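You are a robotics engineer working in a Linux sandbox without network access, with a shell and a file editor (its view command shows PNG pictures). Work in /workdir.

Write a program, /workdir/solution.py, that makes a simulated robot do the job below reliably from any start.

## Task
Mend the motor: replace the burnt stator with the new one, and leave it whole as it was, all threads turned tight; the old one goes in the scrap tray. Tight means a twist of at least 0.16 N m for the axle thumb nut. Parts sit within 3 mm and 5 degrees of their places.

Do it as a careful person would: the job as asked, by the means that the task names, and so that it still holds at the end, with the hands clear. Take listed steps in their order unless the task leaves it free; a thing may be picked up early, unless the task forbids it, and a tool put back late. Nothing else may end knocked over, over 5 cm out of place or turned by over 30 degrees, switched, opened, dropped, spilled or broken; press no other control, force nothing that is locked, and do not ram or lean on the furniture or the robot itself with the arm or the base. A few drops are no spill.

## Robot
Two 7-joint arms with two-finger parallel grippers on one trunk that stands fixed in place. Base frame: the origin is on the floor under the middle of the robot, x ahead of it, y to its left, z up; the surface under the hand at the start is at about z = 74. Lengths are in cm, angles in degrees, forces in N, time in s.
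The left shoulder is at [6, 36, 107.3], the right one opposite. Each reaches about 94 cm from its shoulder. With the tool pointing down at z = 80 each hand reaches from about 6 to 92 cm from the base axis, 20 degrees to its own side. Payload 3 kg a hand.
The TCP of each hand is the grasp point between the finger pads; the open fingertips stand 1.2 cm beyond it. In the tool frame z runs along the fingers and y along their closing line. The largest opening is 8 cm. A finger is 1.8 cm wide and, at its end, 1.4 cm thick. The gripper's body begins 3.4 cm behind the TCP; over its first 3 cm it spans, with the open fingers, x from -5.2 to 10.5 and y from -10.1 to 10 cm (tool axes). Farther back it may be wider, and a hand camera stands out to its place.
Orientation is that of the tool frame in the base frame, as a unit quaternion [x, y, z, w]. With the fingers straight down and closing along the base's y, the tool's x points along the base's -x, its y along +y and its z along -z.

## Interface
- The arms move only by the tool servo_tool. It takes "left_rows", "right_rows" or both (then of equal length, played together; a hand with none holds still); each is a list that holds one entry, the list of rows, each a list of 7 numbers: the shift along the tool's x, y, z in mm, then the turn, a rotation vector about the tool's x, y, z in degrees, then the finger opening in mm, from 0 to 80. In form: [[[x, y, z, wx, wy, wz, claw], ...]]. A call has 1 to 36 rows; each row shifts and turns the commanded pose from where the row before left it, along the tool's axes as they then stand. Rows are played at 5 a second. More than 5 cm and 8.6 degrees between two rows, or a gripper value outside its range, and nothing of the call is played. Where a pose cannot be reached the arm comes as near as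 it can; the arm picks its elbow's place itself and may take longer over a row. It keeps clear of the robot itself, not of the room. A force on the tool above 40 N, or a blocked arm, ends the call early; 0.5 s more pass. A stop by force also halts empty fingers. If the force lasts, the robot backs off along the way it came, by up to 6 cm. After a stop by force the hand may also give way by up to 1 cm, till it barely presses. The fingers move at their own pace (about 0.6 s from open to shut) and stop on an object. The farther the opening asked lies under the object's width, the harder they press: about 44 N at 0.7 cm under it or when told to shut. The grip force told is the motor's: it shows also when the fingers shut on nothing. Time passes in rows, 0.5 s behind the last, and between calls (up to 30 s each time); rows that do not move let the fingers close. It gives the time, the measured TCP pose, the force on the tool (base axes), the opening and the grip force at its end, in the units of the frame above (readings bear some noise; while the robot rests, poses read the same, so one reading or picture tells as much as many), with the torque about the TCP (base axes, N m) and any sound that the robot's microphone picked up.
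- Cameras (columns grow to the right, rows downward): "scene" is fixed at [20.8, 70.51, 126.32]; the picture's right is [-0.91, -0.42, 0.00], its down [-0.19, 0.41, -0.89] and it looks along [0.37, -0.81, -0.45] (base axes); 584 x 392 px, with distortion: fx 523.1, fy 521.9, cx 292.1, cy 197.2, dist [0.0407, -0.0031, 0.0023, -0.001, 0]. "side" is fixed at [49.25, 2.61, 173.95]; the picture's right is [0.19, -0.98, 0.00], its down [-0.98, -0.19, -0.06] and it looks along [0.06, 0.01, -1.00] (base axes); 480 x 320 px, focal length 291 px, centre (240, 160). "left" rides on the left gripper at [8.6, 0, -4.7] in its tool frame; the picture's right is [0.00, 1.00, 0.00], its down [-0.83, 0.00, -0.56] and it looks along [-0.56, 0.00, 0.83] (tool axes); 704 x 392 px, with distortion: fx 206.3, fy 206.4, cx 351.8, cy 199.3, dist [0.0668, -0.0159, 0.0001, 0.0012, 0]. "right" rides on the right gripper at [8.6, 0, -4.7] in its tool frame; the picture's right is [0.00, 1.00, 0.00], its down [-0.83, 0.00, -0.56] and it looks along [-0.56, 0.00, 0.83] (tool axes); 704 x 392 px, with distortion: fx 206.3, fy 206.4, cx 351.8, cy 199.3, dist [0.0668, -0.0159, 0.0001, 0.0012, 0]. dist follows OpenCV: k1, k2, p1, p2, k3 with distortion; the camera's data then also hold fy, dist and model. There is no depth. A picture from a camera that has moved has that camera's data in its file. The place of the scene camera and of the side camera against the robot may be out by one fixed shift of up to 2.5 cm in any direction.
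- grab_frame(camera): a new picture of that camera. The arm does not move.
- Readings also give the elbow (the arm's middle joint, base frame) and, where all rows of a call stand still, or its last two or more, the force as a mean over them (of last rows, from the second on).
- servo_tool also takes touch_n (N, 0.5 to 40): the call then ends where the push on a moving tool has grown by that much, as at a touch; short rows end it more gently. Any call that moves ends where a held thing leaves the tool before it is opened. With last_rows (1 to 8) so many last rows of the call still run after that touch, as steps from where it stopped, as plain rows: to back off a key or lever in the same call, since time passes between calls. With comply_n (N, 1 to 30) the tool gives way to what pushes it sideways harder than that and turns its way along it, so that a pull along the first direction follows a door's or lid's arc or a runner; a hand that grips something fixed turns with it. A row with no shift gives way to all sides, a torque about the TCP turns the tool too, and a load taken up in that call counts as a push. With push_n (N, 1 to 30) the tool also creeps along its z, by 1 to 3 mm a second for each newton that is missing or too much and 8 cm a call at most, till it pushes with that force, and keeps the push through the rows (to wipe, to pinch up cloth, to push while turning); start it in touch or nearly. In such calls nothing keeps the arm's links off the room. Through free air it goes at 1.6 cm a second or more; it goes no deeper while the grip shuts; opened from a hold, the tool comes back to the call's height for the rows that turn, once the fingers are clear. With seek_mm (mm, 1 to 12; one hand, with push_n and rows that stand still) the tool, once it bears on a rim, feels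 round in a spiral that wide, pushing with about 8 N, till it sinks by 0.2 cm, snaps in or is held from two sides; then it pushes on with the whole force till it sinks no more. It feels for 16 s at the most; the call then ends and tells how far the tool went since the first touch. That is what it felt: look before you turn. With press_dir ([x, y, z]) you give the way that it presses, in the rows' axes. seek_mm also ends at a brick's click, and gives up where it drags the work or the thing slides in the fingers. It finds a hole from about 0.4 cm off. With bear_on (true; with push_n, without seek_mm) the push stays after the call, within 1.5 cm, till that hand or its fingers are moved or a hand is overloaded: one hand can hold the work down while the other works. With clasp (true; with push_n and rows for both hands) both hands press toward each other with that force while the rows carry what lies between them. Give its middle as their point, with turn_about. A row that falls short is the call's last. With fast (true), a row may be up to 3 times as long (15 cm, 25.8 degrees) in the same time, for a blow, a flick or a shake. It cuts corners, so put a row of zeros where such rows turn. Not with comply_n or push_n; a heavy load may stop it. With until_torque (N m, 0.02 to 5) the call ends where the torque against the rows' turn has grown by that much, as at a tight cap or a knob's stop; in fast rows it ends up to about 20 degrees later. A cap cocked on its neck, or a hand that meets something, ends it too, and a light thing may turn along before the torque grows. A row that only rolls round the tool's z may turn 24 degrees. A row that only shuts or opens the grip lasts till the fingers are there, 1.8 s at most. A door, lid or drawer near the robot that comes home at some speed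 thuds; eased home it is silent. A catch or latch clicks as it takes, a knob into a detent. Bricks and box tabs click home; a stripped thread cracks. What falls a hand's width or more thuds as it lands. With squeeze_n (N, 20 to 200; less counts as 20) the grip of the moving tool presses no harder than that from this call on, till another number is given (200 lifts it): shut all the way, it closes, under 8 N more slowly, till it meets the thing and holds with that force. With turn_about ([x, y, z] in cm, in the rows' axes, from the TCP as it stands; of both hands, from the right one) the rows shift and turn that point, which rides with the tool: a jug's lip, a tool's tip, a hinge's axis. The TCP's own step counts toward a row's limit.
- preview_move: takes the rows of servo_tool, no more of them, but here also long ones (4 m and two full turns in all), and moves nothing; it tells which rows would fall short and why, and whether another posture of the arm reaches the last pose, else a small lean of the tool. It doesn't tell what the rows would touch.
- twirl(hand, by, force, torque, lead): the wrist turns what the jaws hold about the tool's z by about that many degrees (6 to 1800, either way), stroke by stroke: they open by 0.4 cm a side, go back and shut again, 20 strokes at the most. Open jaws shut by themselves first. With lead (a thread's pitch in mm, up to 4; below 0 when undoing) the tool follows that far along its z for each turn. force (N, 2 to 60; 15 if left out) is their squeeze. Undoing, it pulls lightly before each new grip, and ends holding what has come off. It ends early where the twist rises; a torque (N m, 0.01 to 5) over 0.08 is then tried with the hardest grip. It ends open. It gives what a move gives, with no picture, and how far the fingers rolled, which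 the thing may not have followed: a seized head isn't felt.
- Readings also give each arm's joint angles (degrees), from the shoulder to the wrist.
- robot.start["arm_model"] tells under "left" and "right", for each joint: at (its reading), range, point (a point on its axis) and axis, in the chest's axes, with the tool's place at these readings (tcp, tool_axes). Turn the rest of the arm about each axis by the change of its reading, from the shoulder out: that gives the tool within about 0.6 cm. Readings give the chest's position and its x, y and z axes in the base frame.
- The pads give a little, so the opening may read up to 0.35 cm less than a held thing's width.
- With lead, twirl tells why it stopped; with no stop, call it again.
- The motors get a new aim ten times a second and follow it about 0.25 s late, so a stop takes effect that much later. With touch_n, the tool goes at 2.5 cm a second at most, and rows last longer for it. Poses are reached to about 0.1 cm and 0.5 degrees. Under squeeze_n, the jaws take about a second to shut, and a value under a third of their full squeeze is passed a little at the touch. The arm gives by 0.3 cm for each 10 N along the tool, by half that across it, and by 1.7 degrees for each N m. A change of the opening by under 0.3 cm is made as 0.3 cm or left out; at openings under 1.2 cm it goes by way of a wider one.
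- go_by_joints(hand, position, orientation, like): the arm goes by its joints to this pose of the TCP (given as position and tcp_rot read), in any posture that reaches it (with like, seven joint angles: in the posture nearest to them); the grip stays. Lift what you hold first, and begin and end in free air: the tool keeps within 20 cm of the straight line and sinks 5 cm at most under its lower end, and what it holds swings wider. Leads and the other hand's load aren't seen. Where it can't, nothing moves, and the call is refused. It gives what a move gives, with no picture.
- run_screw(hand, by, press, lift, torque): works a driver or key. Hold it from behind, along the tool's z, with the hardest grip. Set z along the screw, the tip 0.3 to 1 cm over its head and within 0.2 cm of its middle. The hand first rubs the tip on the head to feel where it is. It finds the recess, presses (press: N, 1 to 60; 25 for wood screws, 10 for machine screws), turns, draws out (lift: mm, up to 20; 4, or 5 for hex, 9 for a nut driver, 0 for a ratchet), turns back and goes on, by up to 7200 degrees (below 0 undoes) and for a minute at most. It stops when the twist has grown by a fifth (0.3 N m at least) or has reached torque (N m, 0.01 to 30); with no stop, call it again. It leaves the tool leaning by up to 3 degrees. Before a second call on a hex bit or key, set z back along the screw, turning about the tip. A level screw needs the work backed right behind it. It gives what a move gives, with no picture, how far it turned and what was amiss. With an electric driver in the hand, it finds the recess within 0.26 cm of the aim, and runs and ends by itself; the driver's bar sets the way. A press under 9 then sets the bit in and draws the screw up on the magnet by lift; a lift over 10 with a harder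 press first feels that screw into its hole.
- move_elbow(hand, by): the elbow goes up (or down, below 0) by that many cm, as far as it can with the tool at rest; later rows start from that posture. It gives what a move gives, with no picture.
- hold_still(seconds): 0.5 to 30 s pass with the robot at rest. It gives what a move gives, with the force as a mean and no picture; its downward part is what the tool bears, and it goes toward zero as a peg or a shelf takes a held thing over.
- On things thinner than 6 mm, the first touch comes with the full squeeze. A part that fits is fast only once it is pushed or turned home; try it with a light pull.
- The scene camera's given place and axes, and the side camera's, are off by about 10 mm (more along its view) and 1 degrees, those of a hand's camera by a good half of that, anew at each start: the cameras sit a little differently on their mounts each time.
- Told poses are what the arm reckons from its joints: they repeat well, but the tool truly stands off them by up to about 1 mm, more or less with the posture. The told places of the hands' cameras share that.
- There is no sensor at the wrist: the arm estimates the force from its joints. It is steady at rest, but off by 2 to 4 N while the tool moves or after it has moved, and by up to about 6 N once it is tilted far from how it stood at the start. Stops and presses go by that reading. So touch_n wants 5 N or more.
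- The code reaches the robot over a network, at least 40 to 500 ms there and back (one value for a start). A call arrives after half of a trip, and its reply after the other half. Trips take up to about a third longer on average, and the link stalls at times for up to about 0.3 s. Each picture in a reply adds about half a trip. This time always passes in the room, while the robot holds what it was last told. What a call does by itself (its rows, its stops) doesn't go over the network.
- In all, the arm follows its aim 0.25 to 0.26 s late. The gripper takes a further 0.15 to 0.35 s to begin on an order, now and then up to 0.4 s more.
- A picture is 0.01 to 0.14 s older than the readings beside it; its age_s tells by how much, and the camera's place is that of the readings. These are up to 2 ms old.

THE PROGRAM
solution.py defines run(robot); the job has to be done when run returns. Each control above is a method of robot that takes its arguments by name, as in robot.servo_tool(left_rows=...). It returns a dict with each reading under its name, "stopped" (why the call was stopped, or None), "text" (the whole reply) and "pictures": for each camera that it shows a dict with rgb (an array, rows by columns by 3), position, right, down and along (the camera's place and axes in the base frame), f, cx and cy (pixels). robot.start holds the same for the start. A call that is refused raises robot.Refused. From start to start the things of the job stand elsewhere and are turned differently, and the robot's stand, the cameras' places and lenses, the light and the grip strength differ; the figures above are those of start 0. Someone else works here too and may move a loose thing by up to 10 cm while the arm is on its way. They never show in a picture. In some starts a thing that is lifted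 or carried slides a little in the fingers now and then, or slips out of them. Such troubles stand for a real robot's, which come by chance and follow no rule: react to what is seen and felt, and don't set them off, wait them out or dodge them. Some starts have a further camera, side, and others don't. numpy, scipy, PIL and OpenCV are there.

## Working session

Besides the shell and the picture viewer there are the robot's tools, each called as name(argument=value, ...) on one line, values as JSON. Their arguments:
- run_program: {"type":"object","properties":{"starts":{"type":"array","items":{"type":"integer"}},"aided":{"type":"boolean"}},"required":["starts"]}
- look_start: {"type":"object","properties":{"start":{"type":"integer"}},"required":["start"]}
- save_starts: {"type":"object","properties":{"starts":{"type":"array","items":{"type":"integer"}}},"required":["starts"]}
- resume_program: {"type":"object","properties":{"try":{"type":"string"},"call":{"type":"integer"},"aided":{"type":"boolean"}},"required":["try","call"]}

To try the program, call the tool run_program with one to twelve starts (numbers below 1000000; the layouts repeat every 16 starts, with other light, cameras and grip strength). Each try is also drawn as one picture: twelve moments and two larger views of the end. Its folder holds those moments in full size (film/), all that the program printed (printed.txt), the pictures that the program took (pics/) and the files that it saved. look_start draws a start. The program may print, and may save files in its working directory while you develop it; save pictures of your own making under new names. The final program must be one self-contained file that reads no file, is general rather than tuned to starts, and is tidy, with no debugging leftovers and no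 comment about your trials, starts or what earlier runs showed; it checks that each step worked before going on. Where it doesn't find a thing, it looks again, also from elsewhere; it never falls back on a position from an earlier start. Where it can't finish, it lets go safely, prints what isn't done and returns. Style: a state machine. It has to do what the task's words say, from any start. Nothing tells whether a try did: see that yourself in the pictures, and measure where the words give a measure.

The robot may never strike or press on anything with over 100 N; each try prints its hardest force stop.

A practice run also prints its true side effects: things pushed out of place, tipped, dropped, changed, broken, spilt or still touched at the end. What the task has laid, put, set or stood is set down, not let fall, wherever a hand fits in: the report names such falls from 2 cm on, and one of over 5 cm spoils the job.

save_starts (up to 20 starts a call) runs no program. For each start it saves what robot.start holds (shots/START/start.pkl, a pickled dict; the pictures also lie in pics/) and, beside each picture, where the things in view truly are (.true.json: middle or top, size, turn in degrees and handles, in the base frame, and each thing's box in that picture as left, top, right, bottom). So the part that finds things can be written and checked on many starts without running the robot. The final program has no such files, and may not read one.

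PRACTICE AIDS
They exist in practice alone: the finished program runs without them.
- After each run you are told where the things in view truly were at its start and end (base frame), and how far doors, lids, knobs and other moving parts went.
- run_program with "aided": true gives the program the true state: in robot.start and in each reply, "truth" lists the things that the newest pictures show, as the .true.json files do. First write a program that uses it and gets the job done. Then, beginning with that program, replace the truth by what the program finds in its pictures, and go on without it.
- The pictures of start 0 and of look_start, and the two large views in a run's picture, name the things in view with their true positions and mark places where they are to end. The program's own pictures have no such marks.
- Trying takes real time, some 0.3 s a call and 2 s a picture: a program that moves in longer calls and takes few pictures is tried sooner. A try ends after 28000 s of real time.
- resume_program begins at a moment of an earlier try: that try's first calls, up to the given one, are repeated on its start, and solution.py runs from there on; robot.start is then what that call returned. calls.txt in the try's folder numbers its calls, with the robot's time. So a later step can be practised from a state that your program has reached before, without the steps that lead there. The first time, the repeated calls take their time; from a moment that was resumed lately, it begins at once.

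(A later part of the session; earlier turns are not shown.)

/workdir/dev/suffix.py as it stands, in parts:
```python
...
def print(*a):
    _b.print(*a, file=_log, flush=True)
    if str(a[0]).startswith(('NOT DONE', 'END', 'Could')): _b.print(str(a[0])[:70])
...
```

View /workdir/tmp/end_054.png

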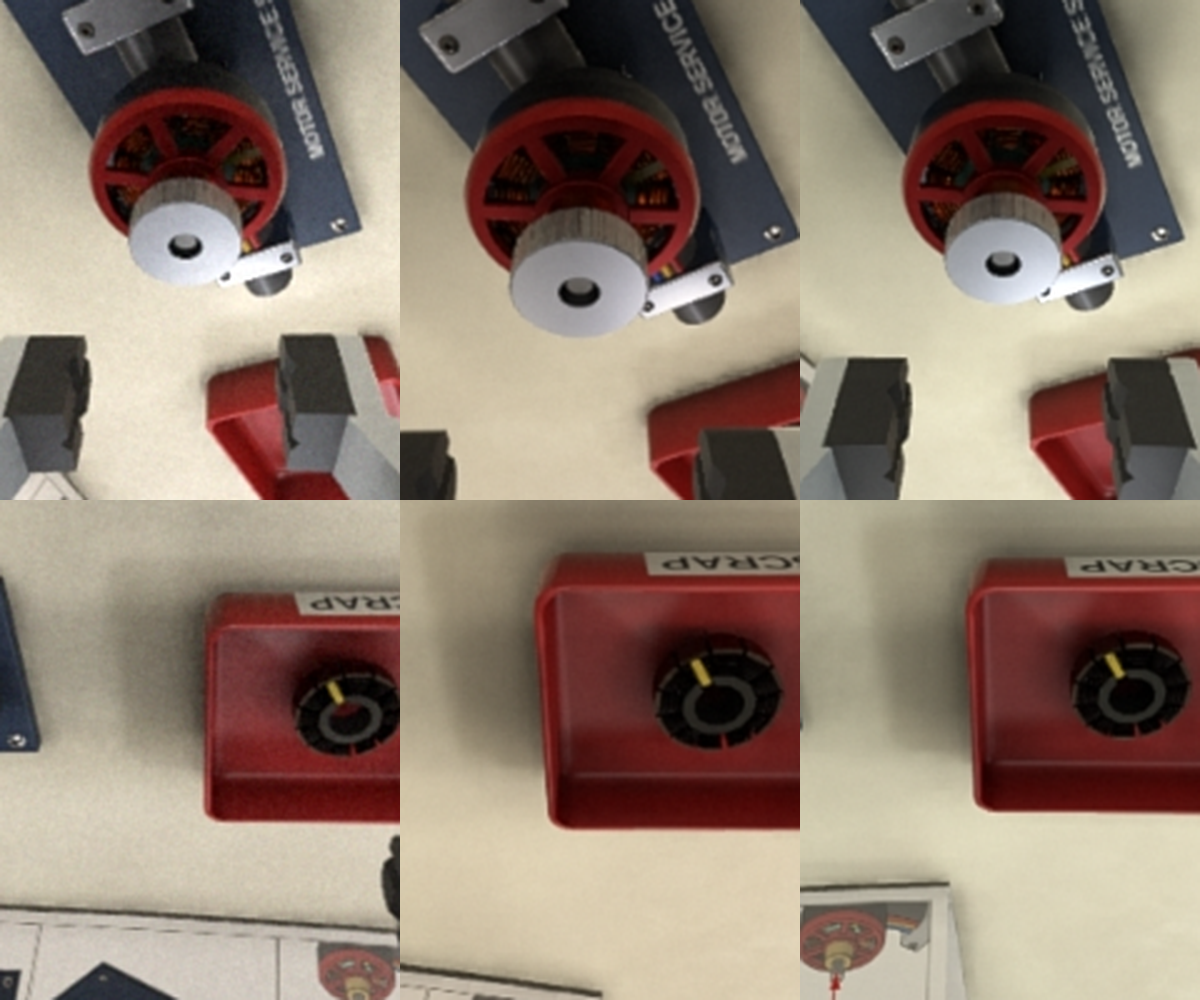

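```bash
cd /workdir && grep -n "PITCH\b\|NUT_TWIST\|NUT_FLAT\|NUT_OPEN\|NUT_SHUT\|NUT_REST\|^GRIP\|MOST_TURNS" solution.py | head -12; sed -n 108,225p solution.py; sed -n 560,790p solution.py; cat build.sh
```

```text
122:PITCH = 0.125
552:GRIP = 1.4                                  # height of the TCP over the underside of a small part
1043:NUT_SHUT, NUT_OPEN = 2.0, 3.7
1044:NUT_REST = 8.62         # height at which the nut rests on the start of the thread
1045:NUT_TWIST = 0.16        # N m
1046:NUT_FLAT = 0.0104       # m: the lever with which the nut's corners prise the fingers apart
1047:MOST_TURNS = 11
1181:        for _ in range(int(MOST_TURNS * 360 / (high - low))):
1185:            arm.send(arm.rows_grip(NUT_OPEN) + arm.rows_round(nut.frame.origin, low - high))
1255:        rest = NUT_REST if part is self.nut else part.seat
1279:        nut.frame = self.bench.on_axle(NUT_REST, (arm.tool @ arm.held).yaw)
1284:        arm.grip(NUT_OPEN, bearing=True)


# ---------------------------------------------------------------- what the things look like
# Marks are (colour, weight, points): where a thing shows a colour or, weighted below 0, must not.
# Edges carry the way that the colour changes across them, from inside to outside.

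BRIGHTER, DARKER = (0.4, 0.5, 0.1), (-0.4, -0.5, -0.1)
REDDER, LESS_RED = (1.0, -0.5, -0.5), (-1.0, 0.5, 0.5)
LESS_YELLOW, ANY = (-0.6, -0.4, 1.0), (0.0, 0.0, 0.0)

TABLE_ABOUT = 74.0
PLATE = (4.47, 9.47, 0.7)
CLAMP, CLAMP_PLACES = (1.76, 0.66, 3.78), (6.64, -4.43)
AXLE_TOP = 8.9
PITCH = 0.125
TRAY, TRAY_WALL, TRAY_FLOOR = (5.5, 6.5, 3.0), 0.7, 0.4
LEAFLET_HALF, LEAFLET_LENGTH, LEAFLET_SLOPE = 21.0, 30.0, 61.5
LEAFLET_PRINTS = (
    ((5.85, 3.05), (19.85, 3.05), (19.85, 9.65), (5.85, 9.65)),
    ((-9.4, 6.7), (0.9, 2.55), (4.35, 5.55), (-6.0, 8.8)),
    ((-19.6, 20.15), (-12.75, 17.65), (-10.6, 19.4), (-17.5, 21.55)),
    ((3.2, 19.0), (7.3, 19.0), (7.3, 21.9), (3.2, 21.9)),
)


@dataclass(eq=False)
class Part:
    """A round part of the motor. Its frame lies in the middle of its underside."""
    name: str
    radius: float
    height: float
    wall: tuple             # heights between which it has its full radius
    width: float            # across the flats
    flats: tuple            # angle of the first flat, and from one to the next
    seat: float             # height over the table when fitted
    entry: float            # height over the seat at which its bore has to be in line
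    tint: str               # the colour that gives it away
    least_tint: float       # how much of that colour, and
    least_share: float      # how much of its outline a picture has to show
    marks: tuple
    circles: tuple          # (radius, height, which stretch shows, colour change)
    underside: tuple = ()   # its circles when upside down, if they differ
    play: float = 0.0       # how far over its seat it may stick
    period: float = 15.0    # turn after which it looks the same
    home: float = 0.0       # its turn against the stand when fitted
    push: float = 0.0       # force that snaps it home, in N
    pushed: bool = False    # whether it has had that push since it was last lifted
    frame: Frame = None     # where it lies; None while it is in a hand or missing

    @property
    def flip(self):
        return Frame.at(0, 0, self.height, 0, 180)

    def blot(self, colour):
        """Marks that fit roughly, however it lies."""
        return ((colour, 1.0, np.vstack([ring(0.45 * self.radius, 0, 8), ring(0.75 * self.radius, 0)])),
                (colour, -1.0, ring(1.3 * self.radius + 0.3, 0)))

    def outline(self, eye):
        """The edges that show from an eye: over the part, under it or beside it."""
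        rise = (eye[2] - self.height / 2) / np.linalg.norm(eye)
        if rise > 0.25:
            return [circle_edge(*circle, eye) for circle in self.circles]
        if rise < -0.25:
            flip = self.flip
            edges = [circle_edge(*circle, flip.inward(eye)) for circle in self.underside or self.circles]
            return [(flip.outward(points), tangents @ flip.axes.T, change) for points, tangents, change in edges]
        return wall_edges(0.97 * self.radius, *self.wall, eye)

    def skin(self):
        return np.vstack([ring(self.radius * share, height, count)
                          for share, count in ((0.1, 2), (0.55, 12), (1.0, 24)) for height in (0, self.height)])

    def flat_yaws(self):
        """The yaws at which a hand's fingers meet two flats."""
        first, step = self.flats
        return (self.frame.yaw + first) % step + np.arange(-270, 270, step)


def make_parts():
    stator = dict(radius=2.38, height=1.4, wall=(0.1, 1.3), width=4.6, flats=(0, 30), seat=4.8, entry=1.2, play=1.3)
    burnt = Part(
        "burnt stator", **stator,
        tint="black", least_tint=0.55, least_share=0.4,
        marks=(("black", 1.0, ring(1.75, 1.35)), ("black", -0.5, ring(3.3, 0.7)), ("red", -0.5, ring(1.75, 1.4)),
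               ("teal", -0.7, ring(1.13, 1.36))),
        circles=((2.35, 0.05, "near", BRIGHTER), (2.28, 1.25, "far", BRIGHTER)))
    new = Part(
        "new stator", **stator, period=360, home=180,
        tint="copper", least_tint=0.2, least_share=0.58,
        marks=(("teal", 0.5, ring(1.13, 1.36)), ("copper", 0.5, ring(1.75, 1.33))),
        circles=((0.923, 1.364, "all", BRIGHTER), (1.344, 1.35, "all", REDDER),
                 (2.19, 1.21, "near", LESS_RED), (2.173, 1.318, "far", LESS_RED)))
    bell = Part(
        "bell", radius=2.9, height=2.3, wall=(0.0, 2.0), width=5.6, flats=(15, 30), seat=4.7, entry=3.05, play=3.0,
        period=60, home=30, push=30,
        tint="red", least_tint=0.2, least_share=0.47,
        marks=(("red", 0.7, ring(2.5, 2.0)), ("red", 0.3, ring(0.8, 2.3)), ("red", -0.8, ring(3.8, 1.4))),
        circles=((2.806, 1.44, "near", LESS_RED), (2.698, 2.009, "far", LESS_RED), (2.317, 2.035, "near", REDDER),
                 (1.125, 2.284, "near", DARKER), (0.361, 2.275, "all", REDDER)),
        underside=((2.8, 2.3, "all", ANY), (2.35, 2.3, "all", ANY), (2.75, 0.3, "near", ANY)))
    collar = Part(
        "collar", radius=0.9, height=0.9, wall=(0.0, 0.87), width=1.62, flats=(22.5, 45), seat=7.0, entry=2.0,
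        tint="brass", least_tint=0.55, least_share=0.62,
        marks=(("brass", 0.7, ring(0.66, 0.9)), ("shine", 0.5, ring(0.66, 0.9)), ("brass", 0.3, ring(0.66, 0.2)),
               ("brass", -0.7, ring(1.8, 0.45)), ("teal", -1.0, ring(1.3, 0.9))),
        circles=((0.399, 0.871, "all", BRIGHTER), (0.872, 0.848, "far", LESS_YELLOW),
                 (0.858, -0.014, "near", LESS_YELLOW)))
    nut = Part(
        "thumb nut", radius=1.4, height=1.3, wall=(0.3, 1.28), width=2.52, flats=(22.5, 45), seat=7.9, entry=1.0,
        play=1.0,
        tint="steel", least_tint=0.45, least_share=0.65,
        marks=(("steel", 0.6, ring(0.9, 1.3)), ("black", 0.4, ring(0.2, 1.3, 6)), ("black", -0.5, ring(0.9, 1.3)),
               ("steel", -0.3, ring(2.4, 0.65))),
        circles=((0.402, 1.274, "all", BRIGHTER), (1.358, 1.271, "all", ANY), (1.381, 0.289, "near", ANY)),
        underside=((0.402, 1.3, "all", BRIGHTER), (0.78, 1.3, "all", ANY), (1.37, 1.0, "all", ANY),
                   (1.37, 0.02, "near", ANY)))
    return burnt, new, bell, collar, nut
HAND = (((-2.0, 2.0), (-9.7, 9.7), (-5.8, -3.35)), ((-3.0, 3.0), (-10.2, 10.2), (-10.0, -5.8)),
        ((-5.2, -2.5), (-1.9, 1.9), (-9.0, -4.4)), ((8.2, 10.3), (-1.6, 1.6), (-5.8, -4.8)),
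        ((6.8, 11.2), (-1.6, 1.6), (-9.0, -5.8)), ((-4.4, 4.4), (-10.0, 10.0), (-15.0, -11.0)),
        ((-5.0, 5.0), (-5.0, 5.0), (-25.0, -21.0)))


def tool_frame(pose):
    return Frame.at(*pose) @ DOWN


def tip_depth(lean):
    """How far the fingers reach below the TCP."""
    return FINGERTIP * np.cos(np.radians(lean)) + 0.9 * np.sin(np.radians(abs(lean)))


def release_lean(held):
    """The lean at which a hand lays its part down, and the tilt that the part then has.

    A part that is too far over to be righted in one go is stood on its rim first.
    """
    up = held.axes[:, 2]
    upright = np.degrees(np.arctan2(up[0], -up[2]))
    lean = np.clip(upright, *LEAN_RANGE)
    if abs(upright - lean) > 40:
        lean = np.clip(upright - 90 * np.sign(upright), *LEAN_RANGE)
    return lean, upright - lean


def placing(part, held, place, yaw):
    """The pose of a hand that rests its part on a place."""
    lean, _ = release_lean(held)
    load = (tool_frame((0, 0, 0, yaw, lean)) @ held).outward(part.skin())
    depth = max(-load[:, 2].min(), tip_depth(lean))
    return np.array([*(place[:2] - load[:, :2].mean(axis=0)), place[2] + depth, yaw, lean])


def skin(boxes):
    """Points all over the faces of boxes."""
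    points = []
    for spans in boxes:
        axes = [np.linspace(low, high, int(np.ceil((high - low) / 0.8)) + 1) for low, high in spans]
        grid = np.stack(np.meshgrid(*axes, indexing="ij"), axis=-1).reshape(-1, 3)
        points.append(grid[(np.isclose(grid, grid.min(axis=0)) | np.isclose(grid, grid.max(axis=0))).any(axis=1)])
    return np.vstack(points)


FINGER_SKIN, HAND_SKIN = skin(FINGER), skin(HAND)


def finger_skins(opening):
    return [(FINGER_SKIN + (0, opening / 2, 0)) * (1, side, 1) for side in (1, -1)]


class Arm:
    """One arm with its hand and camera. It keeps track of the pose that the rows have commanded."""

    def __init__(self, robot, side):
        self.robot, self.side = robot, side
        self.outwards = 1 if side == "left" else -1
        self.reading = robot.start
        model = robot.start["arm_model"][side]
        self.shoulder = np.add(robot.start["chest position"], model["point"][1])
        self.rest, self.stretched = (np.array([*(self.shoulder + place), 0, 0]) for place in (REST, STRETCHED))
        self.roll_range = model["range"][6]
        self.roll_sense = np.sign(model["axis"][6][2])
        self.aim = self.tool
        self.pose = np.array([*self.aim.origin, (self.aim @ DOWN).yaw, 0.0])
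        self.roll_zero = self.read("joint angles")[6] - self.roll_sense * (self.pose[3] - self.bearing(self.pose))
        self.opening = min(self.gap, 8.0)
        self.mount = np.zeros(6)
        self.bias = None        # how far this arm reckons the stand off its known place; None till calibrated
        self.held = None        # the frame of the part in the hand, in the tool frame

    def read(self, name):
        return self.reading[f"{self.side}_{name}"]

    @property
    def tool(self):
        return Frame(self.read("position"), Rotation.from_quat(self.read("tcp_rot")).as_matrix())

    @property
    def gap(self):
        return self.read("finger_gap")

    def bearing(self, place):
        return np.degrees(np.arctan2(place[1] - self.shoulder[1], place[0] - self.shoulder[0]))

    def roll_at(self, pose):
        return self.roll_zero + self.roll_sense * (pose[3] - self.bearing(pose))

    def stretch(self, pose):
        """How far the wrist is from the shoulder at a pose."""
        tool = tool_frame(pose)
        along = tool.axes[:, 2]
        out = tool.origin - WRIST_BACK * along - self.shoulder
        across = out - (out @ along) * along
        return np.linalg.norm(out - WRIST_SIDE * across / np.linalg.norm(across))

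    def reaches(self, pose, margin=1.0):
        low, high = self.roll_range
        return (25 < self.stretch(pose) < ARM_LENGTH - margin and low + 12 < self.roll_at(pose) < high - 12
                and apart(pose, self.rest[:2] * (1, -1)) > KEEP_OFF)

    def within_reach(self, pose):
        """The pose, drawn in toward the shoulder as far as needed."""
        pose = np.array(pose, float)
        while self.stretch(pose) > ARM_LENGTH - 0.3:
            pose[:2] += 0.005 * (self.shoulder[:2] - pose[:2])
        return pose

    def look(self):
        picture = self.robot.grab_frame(camera=self.side)["pictures"][self.side]
        return View(picture, self.mount, [self.tool.outward(points) for points in finger_skins(self.gap)])

    def rows_through(self, poses):
        rows = []
        for pose in poses:
            step = self.aim.inverse() @ tool_frame(pose)
            shift = np.round(step.origin * 10, 1)
            turn = np.round(Rotation.from_matrix(step.axes).as_rotvec(degrees=True), 1)
            if abs(turn[2]) > 8.2:
                turn[:2] = 0
            self.aim = self.aim @ Frame(shift / 10, turned(turn))
            self.pose = np.array(pose, float)
            rows.append([*shift.tolist(), *turn.tolist(), 10.0 * self.opening])
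        return rows

    def rows_to(self, pose, step=3.5):
        change = np.asarray(pose, float) - self.pose
        count = int(max(np.linalg.norm(change[:3]) / step, np.linalg.norm(change[3:]) / 7.5) + 0.999) or 1
        return self.rows_through([self.pose + change * k / count for k in range(1, count + 1)])

    def rows_round(self, pivot, turn, rise=0.0, step=22.5):
        """Rows that roll the upright hand about a vertical line."""
        count = int(np.ceil(abs(turn) / step)) or 1
        start, arm = self.pose, self.pose[:2] - pivot[:2]
        return self.rows_through([
            (*(pivot[:2] + turned((0, 0, turn * share))[:2, :2] @ arm), start[2] + rise * share,
             start[3] + turn * share, 0.0) for share in np.arange(1, count + 1) / count])

    def rows_grip(self, opening):
        self.opening = float(np.clip(opening, 0, 8))
        return self.rows_rest(1)

    def rows_rest(self, count):
        return [[0.0] * 6 + [10.0 * self.opening]] * count

    def send(self, rows, bearing=False, **options):
        """Play rows; False if they were stopped. `bearing`: the hand ends in touch with something fixed."""
        for first in range(0, len(rows), 36):
            try:
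                self.reading = self.robot.servo_tool(**{f"{self.side}_rows": [rows[first:first + 36]]}, **options)
            except self.robot.Refused:
                self.take_reading_as_aim()
                raise
            if self.reading["stopped"]:
                self.take_reading_as_aim()
                if "left the tool" in self.reading["stopped"]:
                    raise Trouble("it slipped from the fingers")
                return False
        if not bearing:
            error = self.aim.inverse() @ self.tool
            if np.linalg.norm(error.origin) > 0.6:
                self.take_reading_as_aim()
                raise OutOfReach("the arm fell short of its pose")
            self.aim = self.aim @ Frame(error.origin / 2, turned(Rotation.from_matrix(error.axes).as_rotvec(True) / 2))
        return True

    def take_reading_as_aim(self):
        self.aim = self.tool
        yaw, lean, _ = Rotation.from_matrix((self.aim @ DOWN).axes).as_euler("ZYX", degrees=True)
        about = self.bearing(self.aim.origin) + self.roll_sense * (self.read("joint angles")[6] - self.roll_zero)
        self.pose = np.array([*self.aim.origin, about + wrap(yaw - about), lean])

    def move(self, pose, step=3.5):
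        if not self.send(self.rows_to(pose, step) + self.rows_rest(1)):
            raise Trouble("the hand met something on its way")

    def settle(self, pose):
        """Go to a pose as exactly as the arm can."""
        for _ in range(4):
            self.move(pose, 1.0)
            if apart(self.tool.origin, pose) < 0.035:
                return

    def feel(self, pose, force, step=0.4, bearing=False):
        """Go slowly to a pose; False if the hand is held up twice on the way."""
        return any(self.send(self.rows_to(pose, step), bearing, touch_n=force) for _ in range(2))

    def grip(self, opening, bearing=False):
        self.send(self.rows_grip(opening), bearing)

    def seek(self):
        """Feel round for the way down. A stop by touch ends it, since that leaves the hand barely pressing."""
        if self.send(self.rows_rest(8), bearing=True, push_n=8, seek_mm=4):
            self.take_reading_as_aim()
            self.send(self.rows_to(self.pose - UP, 0.1), bearing=True, touch_n=5)

    def press(self, force):
        """Push down in small steps till the work is heard to snap home, or the push has reached a force."""
        for step in (0.3, 0.3, *[0.12] * 14):
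            if (not self.send(self.rows_to(self.pose - step * UP, 0.15), bearing=True)
                    or "snap" in self.reading.get("heard", "") or self.read("wrist_force")[2] > force):
                break

    def ease_off(self):
        """Stop pushing down, so that the hand does not drop when its fingers open."""
        self.send(self.rows_to(self.pose + max(0.0, self.tool.origin[2] - self.pose[2]) * UP), bearing=True)

    @property
    def is_wound_up(self):
        """Whether the shoulder has twisted so far that it would soon meet its stop."""
        return abs(self.read("joint angles")[0]) > 85

    def unwind(self):
        """Take the plain posture for the present pose, which has to lie straight ahead of the shoulder."""
        like = list(self.read("joint angles"))
        like[:3], like[4], like[6] = (0.0, 20.0, 0.0), 0.0, float(self.roll_at(self.pose))
        self.reading = self.robot.go_by_joints(
            hand=self.side, position=self.read("position"), orientation=self.read("tcp_rot"), like=like)
        self.take_reading_as_aim()

    def tuck_elbow(self):
        """Raise an elbow that has drifted sideways, where walls may be."""
        elbow = np.array(self.read("elbow"))
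        if apart(elbow, self.shoulder) * abs(np.sin(np.radians(self.bearing(elbow) - self.bearing(self.pose)))) > 14:
            self.reading = self.robot.move_elbow(hand=self.side, by=10)
            self.take_reading_as_aim()


# ---------------------------------------------------------------- the bench
#!/bin/bash
cd /workdir; python3 - "$1" <<'P'
import glob,sys
s='\n\n'.join(open(f).read().strip('\n')+'\n' for f in sorted(glob.glob('src/[a-f]_*.py')))
open('main.py','w').write(s)
open('solution.py','w').write(s+(open('dev/suffix.py').read() if sys.argv[1]=='dev' else ''))
P
python3 -m py_compile solution.py && python3 -m pyflakes main.py 2>/dev/null; wc -l main.py
```

```bash
cd /workdir && cat runs/054_start414/pics/402_right.json; echo; cat runs/054_start413/pics/360_right.json; ls; ls tmp | head -80
```

```text
{"position": [71.31, -18.28, 92.24], "right": [-0.8667, 0.499, -0.002], "down": [0.4111, 0.7163, 0.5639], "along": [0.2827, 0.4878, -0.8259], "f": 206.3, "cx": 351.8, "cy": 199.3, "fy": 206.4, "dist": [0.0668, -0.0159, 0.0001, 0.0012, 0], "model": "radial", "age_s": 0.11}
{"position": [72.11, -13.93, 92.05], "right": [-0.9201, 0.3917, -0.0011], "down": [0.3219, 0.7575, 0.568], "along": [0.2232, 0.5223, -0.823], "f": 206.3, "cx": 351.8, "cy": 199.3, "fy": 206.4, "dist": [0.0668, -0.0159, 0.0001, 0.0012, 0], "model": "radial", "age_s": 0.038}__pycache__
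build.sh
dev
main.py
pics
runs
shots
solution.py
src
start0
tmp
a.png
b.png
bell.png
cal008.pkl
cal008b.pkl
collar.png
conf.pkl
end_054.png
final_041.py
final_053.py
glare.pkl
id.pkl
id2.pkl
id2r.pkl
id3.pkl
idfit.pkl
m0.pkl
main_028.py
nut.png
p5.txt
p8.pkl
q1.pkl
q1.png
q2.pkl
scene.png
sets011.pkl
side.png
sol_dev.py
sq.pkl
src_022
src_023
src_028
src_036
src_038
src_040
src_051
src_053
stator.png
x0.pkl
x1.pkl
```

```bash
cd /workdir && cat > dev/probe.py <<'P'
import numpy as np
from scipy.spatial.transform import Rotation as R


def run(robot):
    s = robot.start
    gap = s["right_finger_gap"]
    print("at", s["right_position"], s["right_tcp_rot"], gap)
    if s["right_position"][2] < 84.5:
        # fingers stand open round the nut: turn it on in the tightening sense and read the twist
        for k in range(3):
            r = robot.servo_tool(right_rows=[[[0, 0, 0, 0, 0, -20, 37]] * 2 + [[0, 0, 0, 0, 0, 0, 37]]])
            idle = r["right_moment"][2]
            r = robot.servo_tool(right_rows=[[[0, 0, 0, 0, 0, 0, 20]]])
            for _ in range(6):
                r = robot.servo_tool(right_rows=[[[0, 0, 0, 0, 0, 7.5, 20]]])
                print(k, round(r["right_moment"][2] - idle, 3), r["right_finger_gap"], r["right_grasp_force"], r["stopped"])
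            robot.servo_tool(right_rows=[[[0, 0, 0, 0, 0, 0, 37]]])
        robot.servo_tool(right_rows=[[[0, 0, -20, 0, 0, 0, 37]] * 3])
    # look from the side: draw back toward the camera and lean
    robot.grab_frame(camera="right")
    robot.grab_frame(camera="scene")
    r = robot.servo_tool(right_rows=[[[0, 0, -10, 0, 0, 0, 60]] + [[14, 0, 0, 0, 0, 0, 60]] * 5 + [[0, 0, 10, 0, 0, 0, 60]] * 3])
    print(r["right_position"], r["stopped"])
    robot.grab_frame(camera="right")
P
cp dev/probe.py solution.py
```

```text
(no output)
```

resume_program(try="054_start414", call=353)

```text
start 414: the program ran to its end; ended at 651 s after 32 calls; force stops 0; side effects: none; picture: runs/055_start414/film.png
truly, at the start (base frame, cm): new stator middle [68.3, -17.2, 74.7], turned 171.0 degrees; brass collar middle [75.5, -11.0, 81.5], turned -90.0 degrees; motor bell middle [75.5, -11.0, 79.9], turned -90.0 degrees; axle thumb nut middle [75.5, -11.0, 82.6], turned -90.0 degrees; burnt stator middle [75.5, -11.0, 79.5], turned -90.0 degrees; scrap tray top [77.0, 13.0, 74.4], turned -90.0 degrees; scrap tray middle [77.0, 13.0, 75.5], turned -90.0 degrees
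truly, at the end (base frame, cm): new stator middle [75.5, -11.0, 79.5], turned -90.0 degrees; brass collar middle [75.5, -11.0, 81.5], turned -91.0 degrees; motor bell middle [75.5, -11.0, 79.9], turned -92.0 degrees; axle thumb nut middle [75.5, -11.0, 82.6], turned 98.0 degrees; burnt stator middle [76.9, 13.0, 75.1], turned -60.0 degrees; scrap tray top [77.0, 13.0, 74.4], turned -90.0 degrees; scrap tray middle [77.0, 13.0, 75.5], turned -90.0 degrees; leaflet middle [104.4, -13.9, 87.3], turned -108.0 degrees
at [75.56, -10.91, 83.34] [-0.5, 0.866, -0.001, 0.001] 3.68
0 0.19 2.68 42.4 None
0 0.1 2.64 40.4 None
0 0.19 2.54 35.7 None
0 0.59 2.56 37.2 None
0 0.58 2.64 40.8 None
0 0.26 2.7 43.1 None
1 -0.03 2.66 41.3 None
1 -0.17 2.56 36.8 None
1 0.51 2.54 35.5 None
1 0.57 2.64 39.7 None
1 0.39 2.68 42.9 None
1 0.33 2.7 42.6 None
2 -0.36 2.6 39.2 None
2 -0.07 2.52 35.9 None
2 0.24 2.6 39.2 None
2 0.06 2.68 42.7 None
2 -0.13 2.7 42.4 None
2 -0.14 2.68 42.3 None
[70.6, -15.85, 87.39] None
```

resume_program(try="054_start413", call=313)

```text
start 413: the program ran to its end; ended at 559 s after 4 calls; force stops 0; side effects: none; picture: runs/056_start413/film.png
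truly, at the start (base frame, cm): new stator middle [81.1, -25.2, 74.7], turned -98.0 degrees; brass collar middle [75.5, -6.0, 81.5], turned -90.0 degrees; motor bell middle [75.5, -6.0, 79.9], turned -90.0 degrees; axle thumb nut middle [75.5, -6.0, 82.6], turned -90.0 degrees; burnt stator middle [75.5, -6.0, 79.5], turned -90.0 degrees; scrap tray top [77.0, 18.0, 74.4], turned -90.0 degrees; scrap tray middle [77.0, 18.0, 75.5], turned -90.0 degrees
truly, at the end (base frame, cm): new stator middle [75.5, -6.0, 79.5], turned -90.0 degrees; brass collar middle [75.5, -6.0, 81.5], turned -90.0 degrees; motor bell middle [75.5, -6.0, 79.9], turned -91.0 degrees; axle thumb nut middle [75.5, -6.0, 82.6], turned -80.0 degrees; burnt stator middle [77.0, 17.9, 75.1], turned -60.0 degrees; scrap tray top [77.0, 18.0, 74.4], turned -90.0 degrees; scrap tray middle [77.0, 18.0, 75.5], turned -90.0 degrees; leaflet middle [104.0, 5.3, 87.3], turned -96.0 degrees
at [75.49, -6.03, 87.45] [-0.552, 0.834, 0.002, 0.003] 3.74
[72.75, -12.53, 85.53] None
```

```bash
cd /workdir && cp tmp/final_053.py solution.py && cmp solution.py main.py && echo restored; ls runs | tail -3
```

```text
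restored
054_start423
055_start414
056_start413
```

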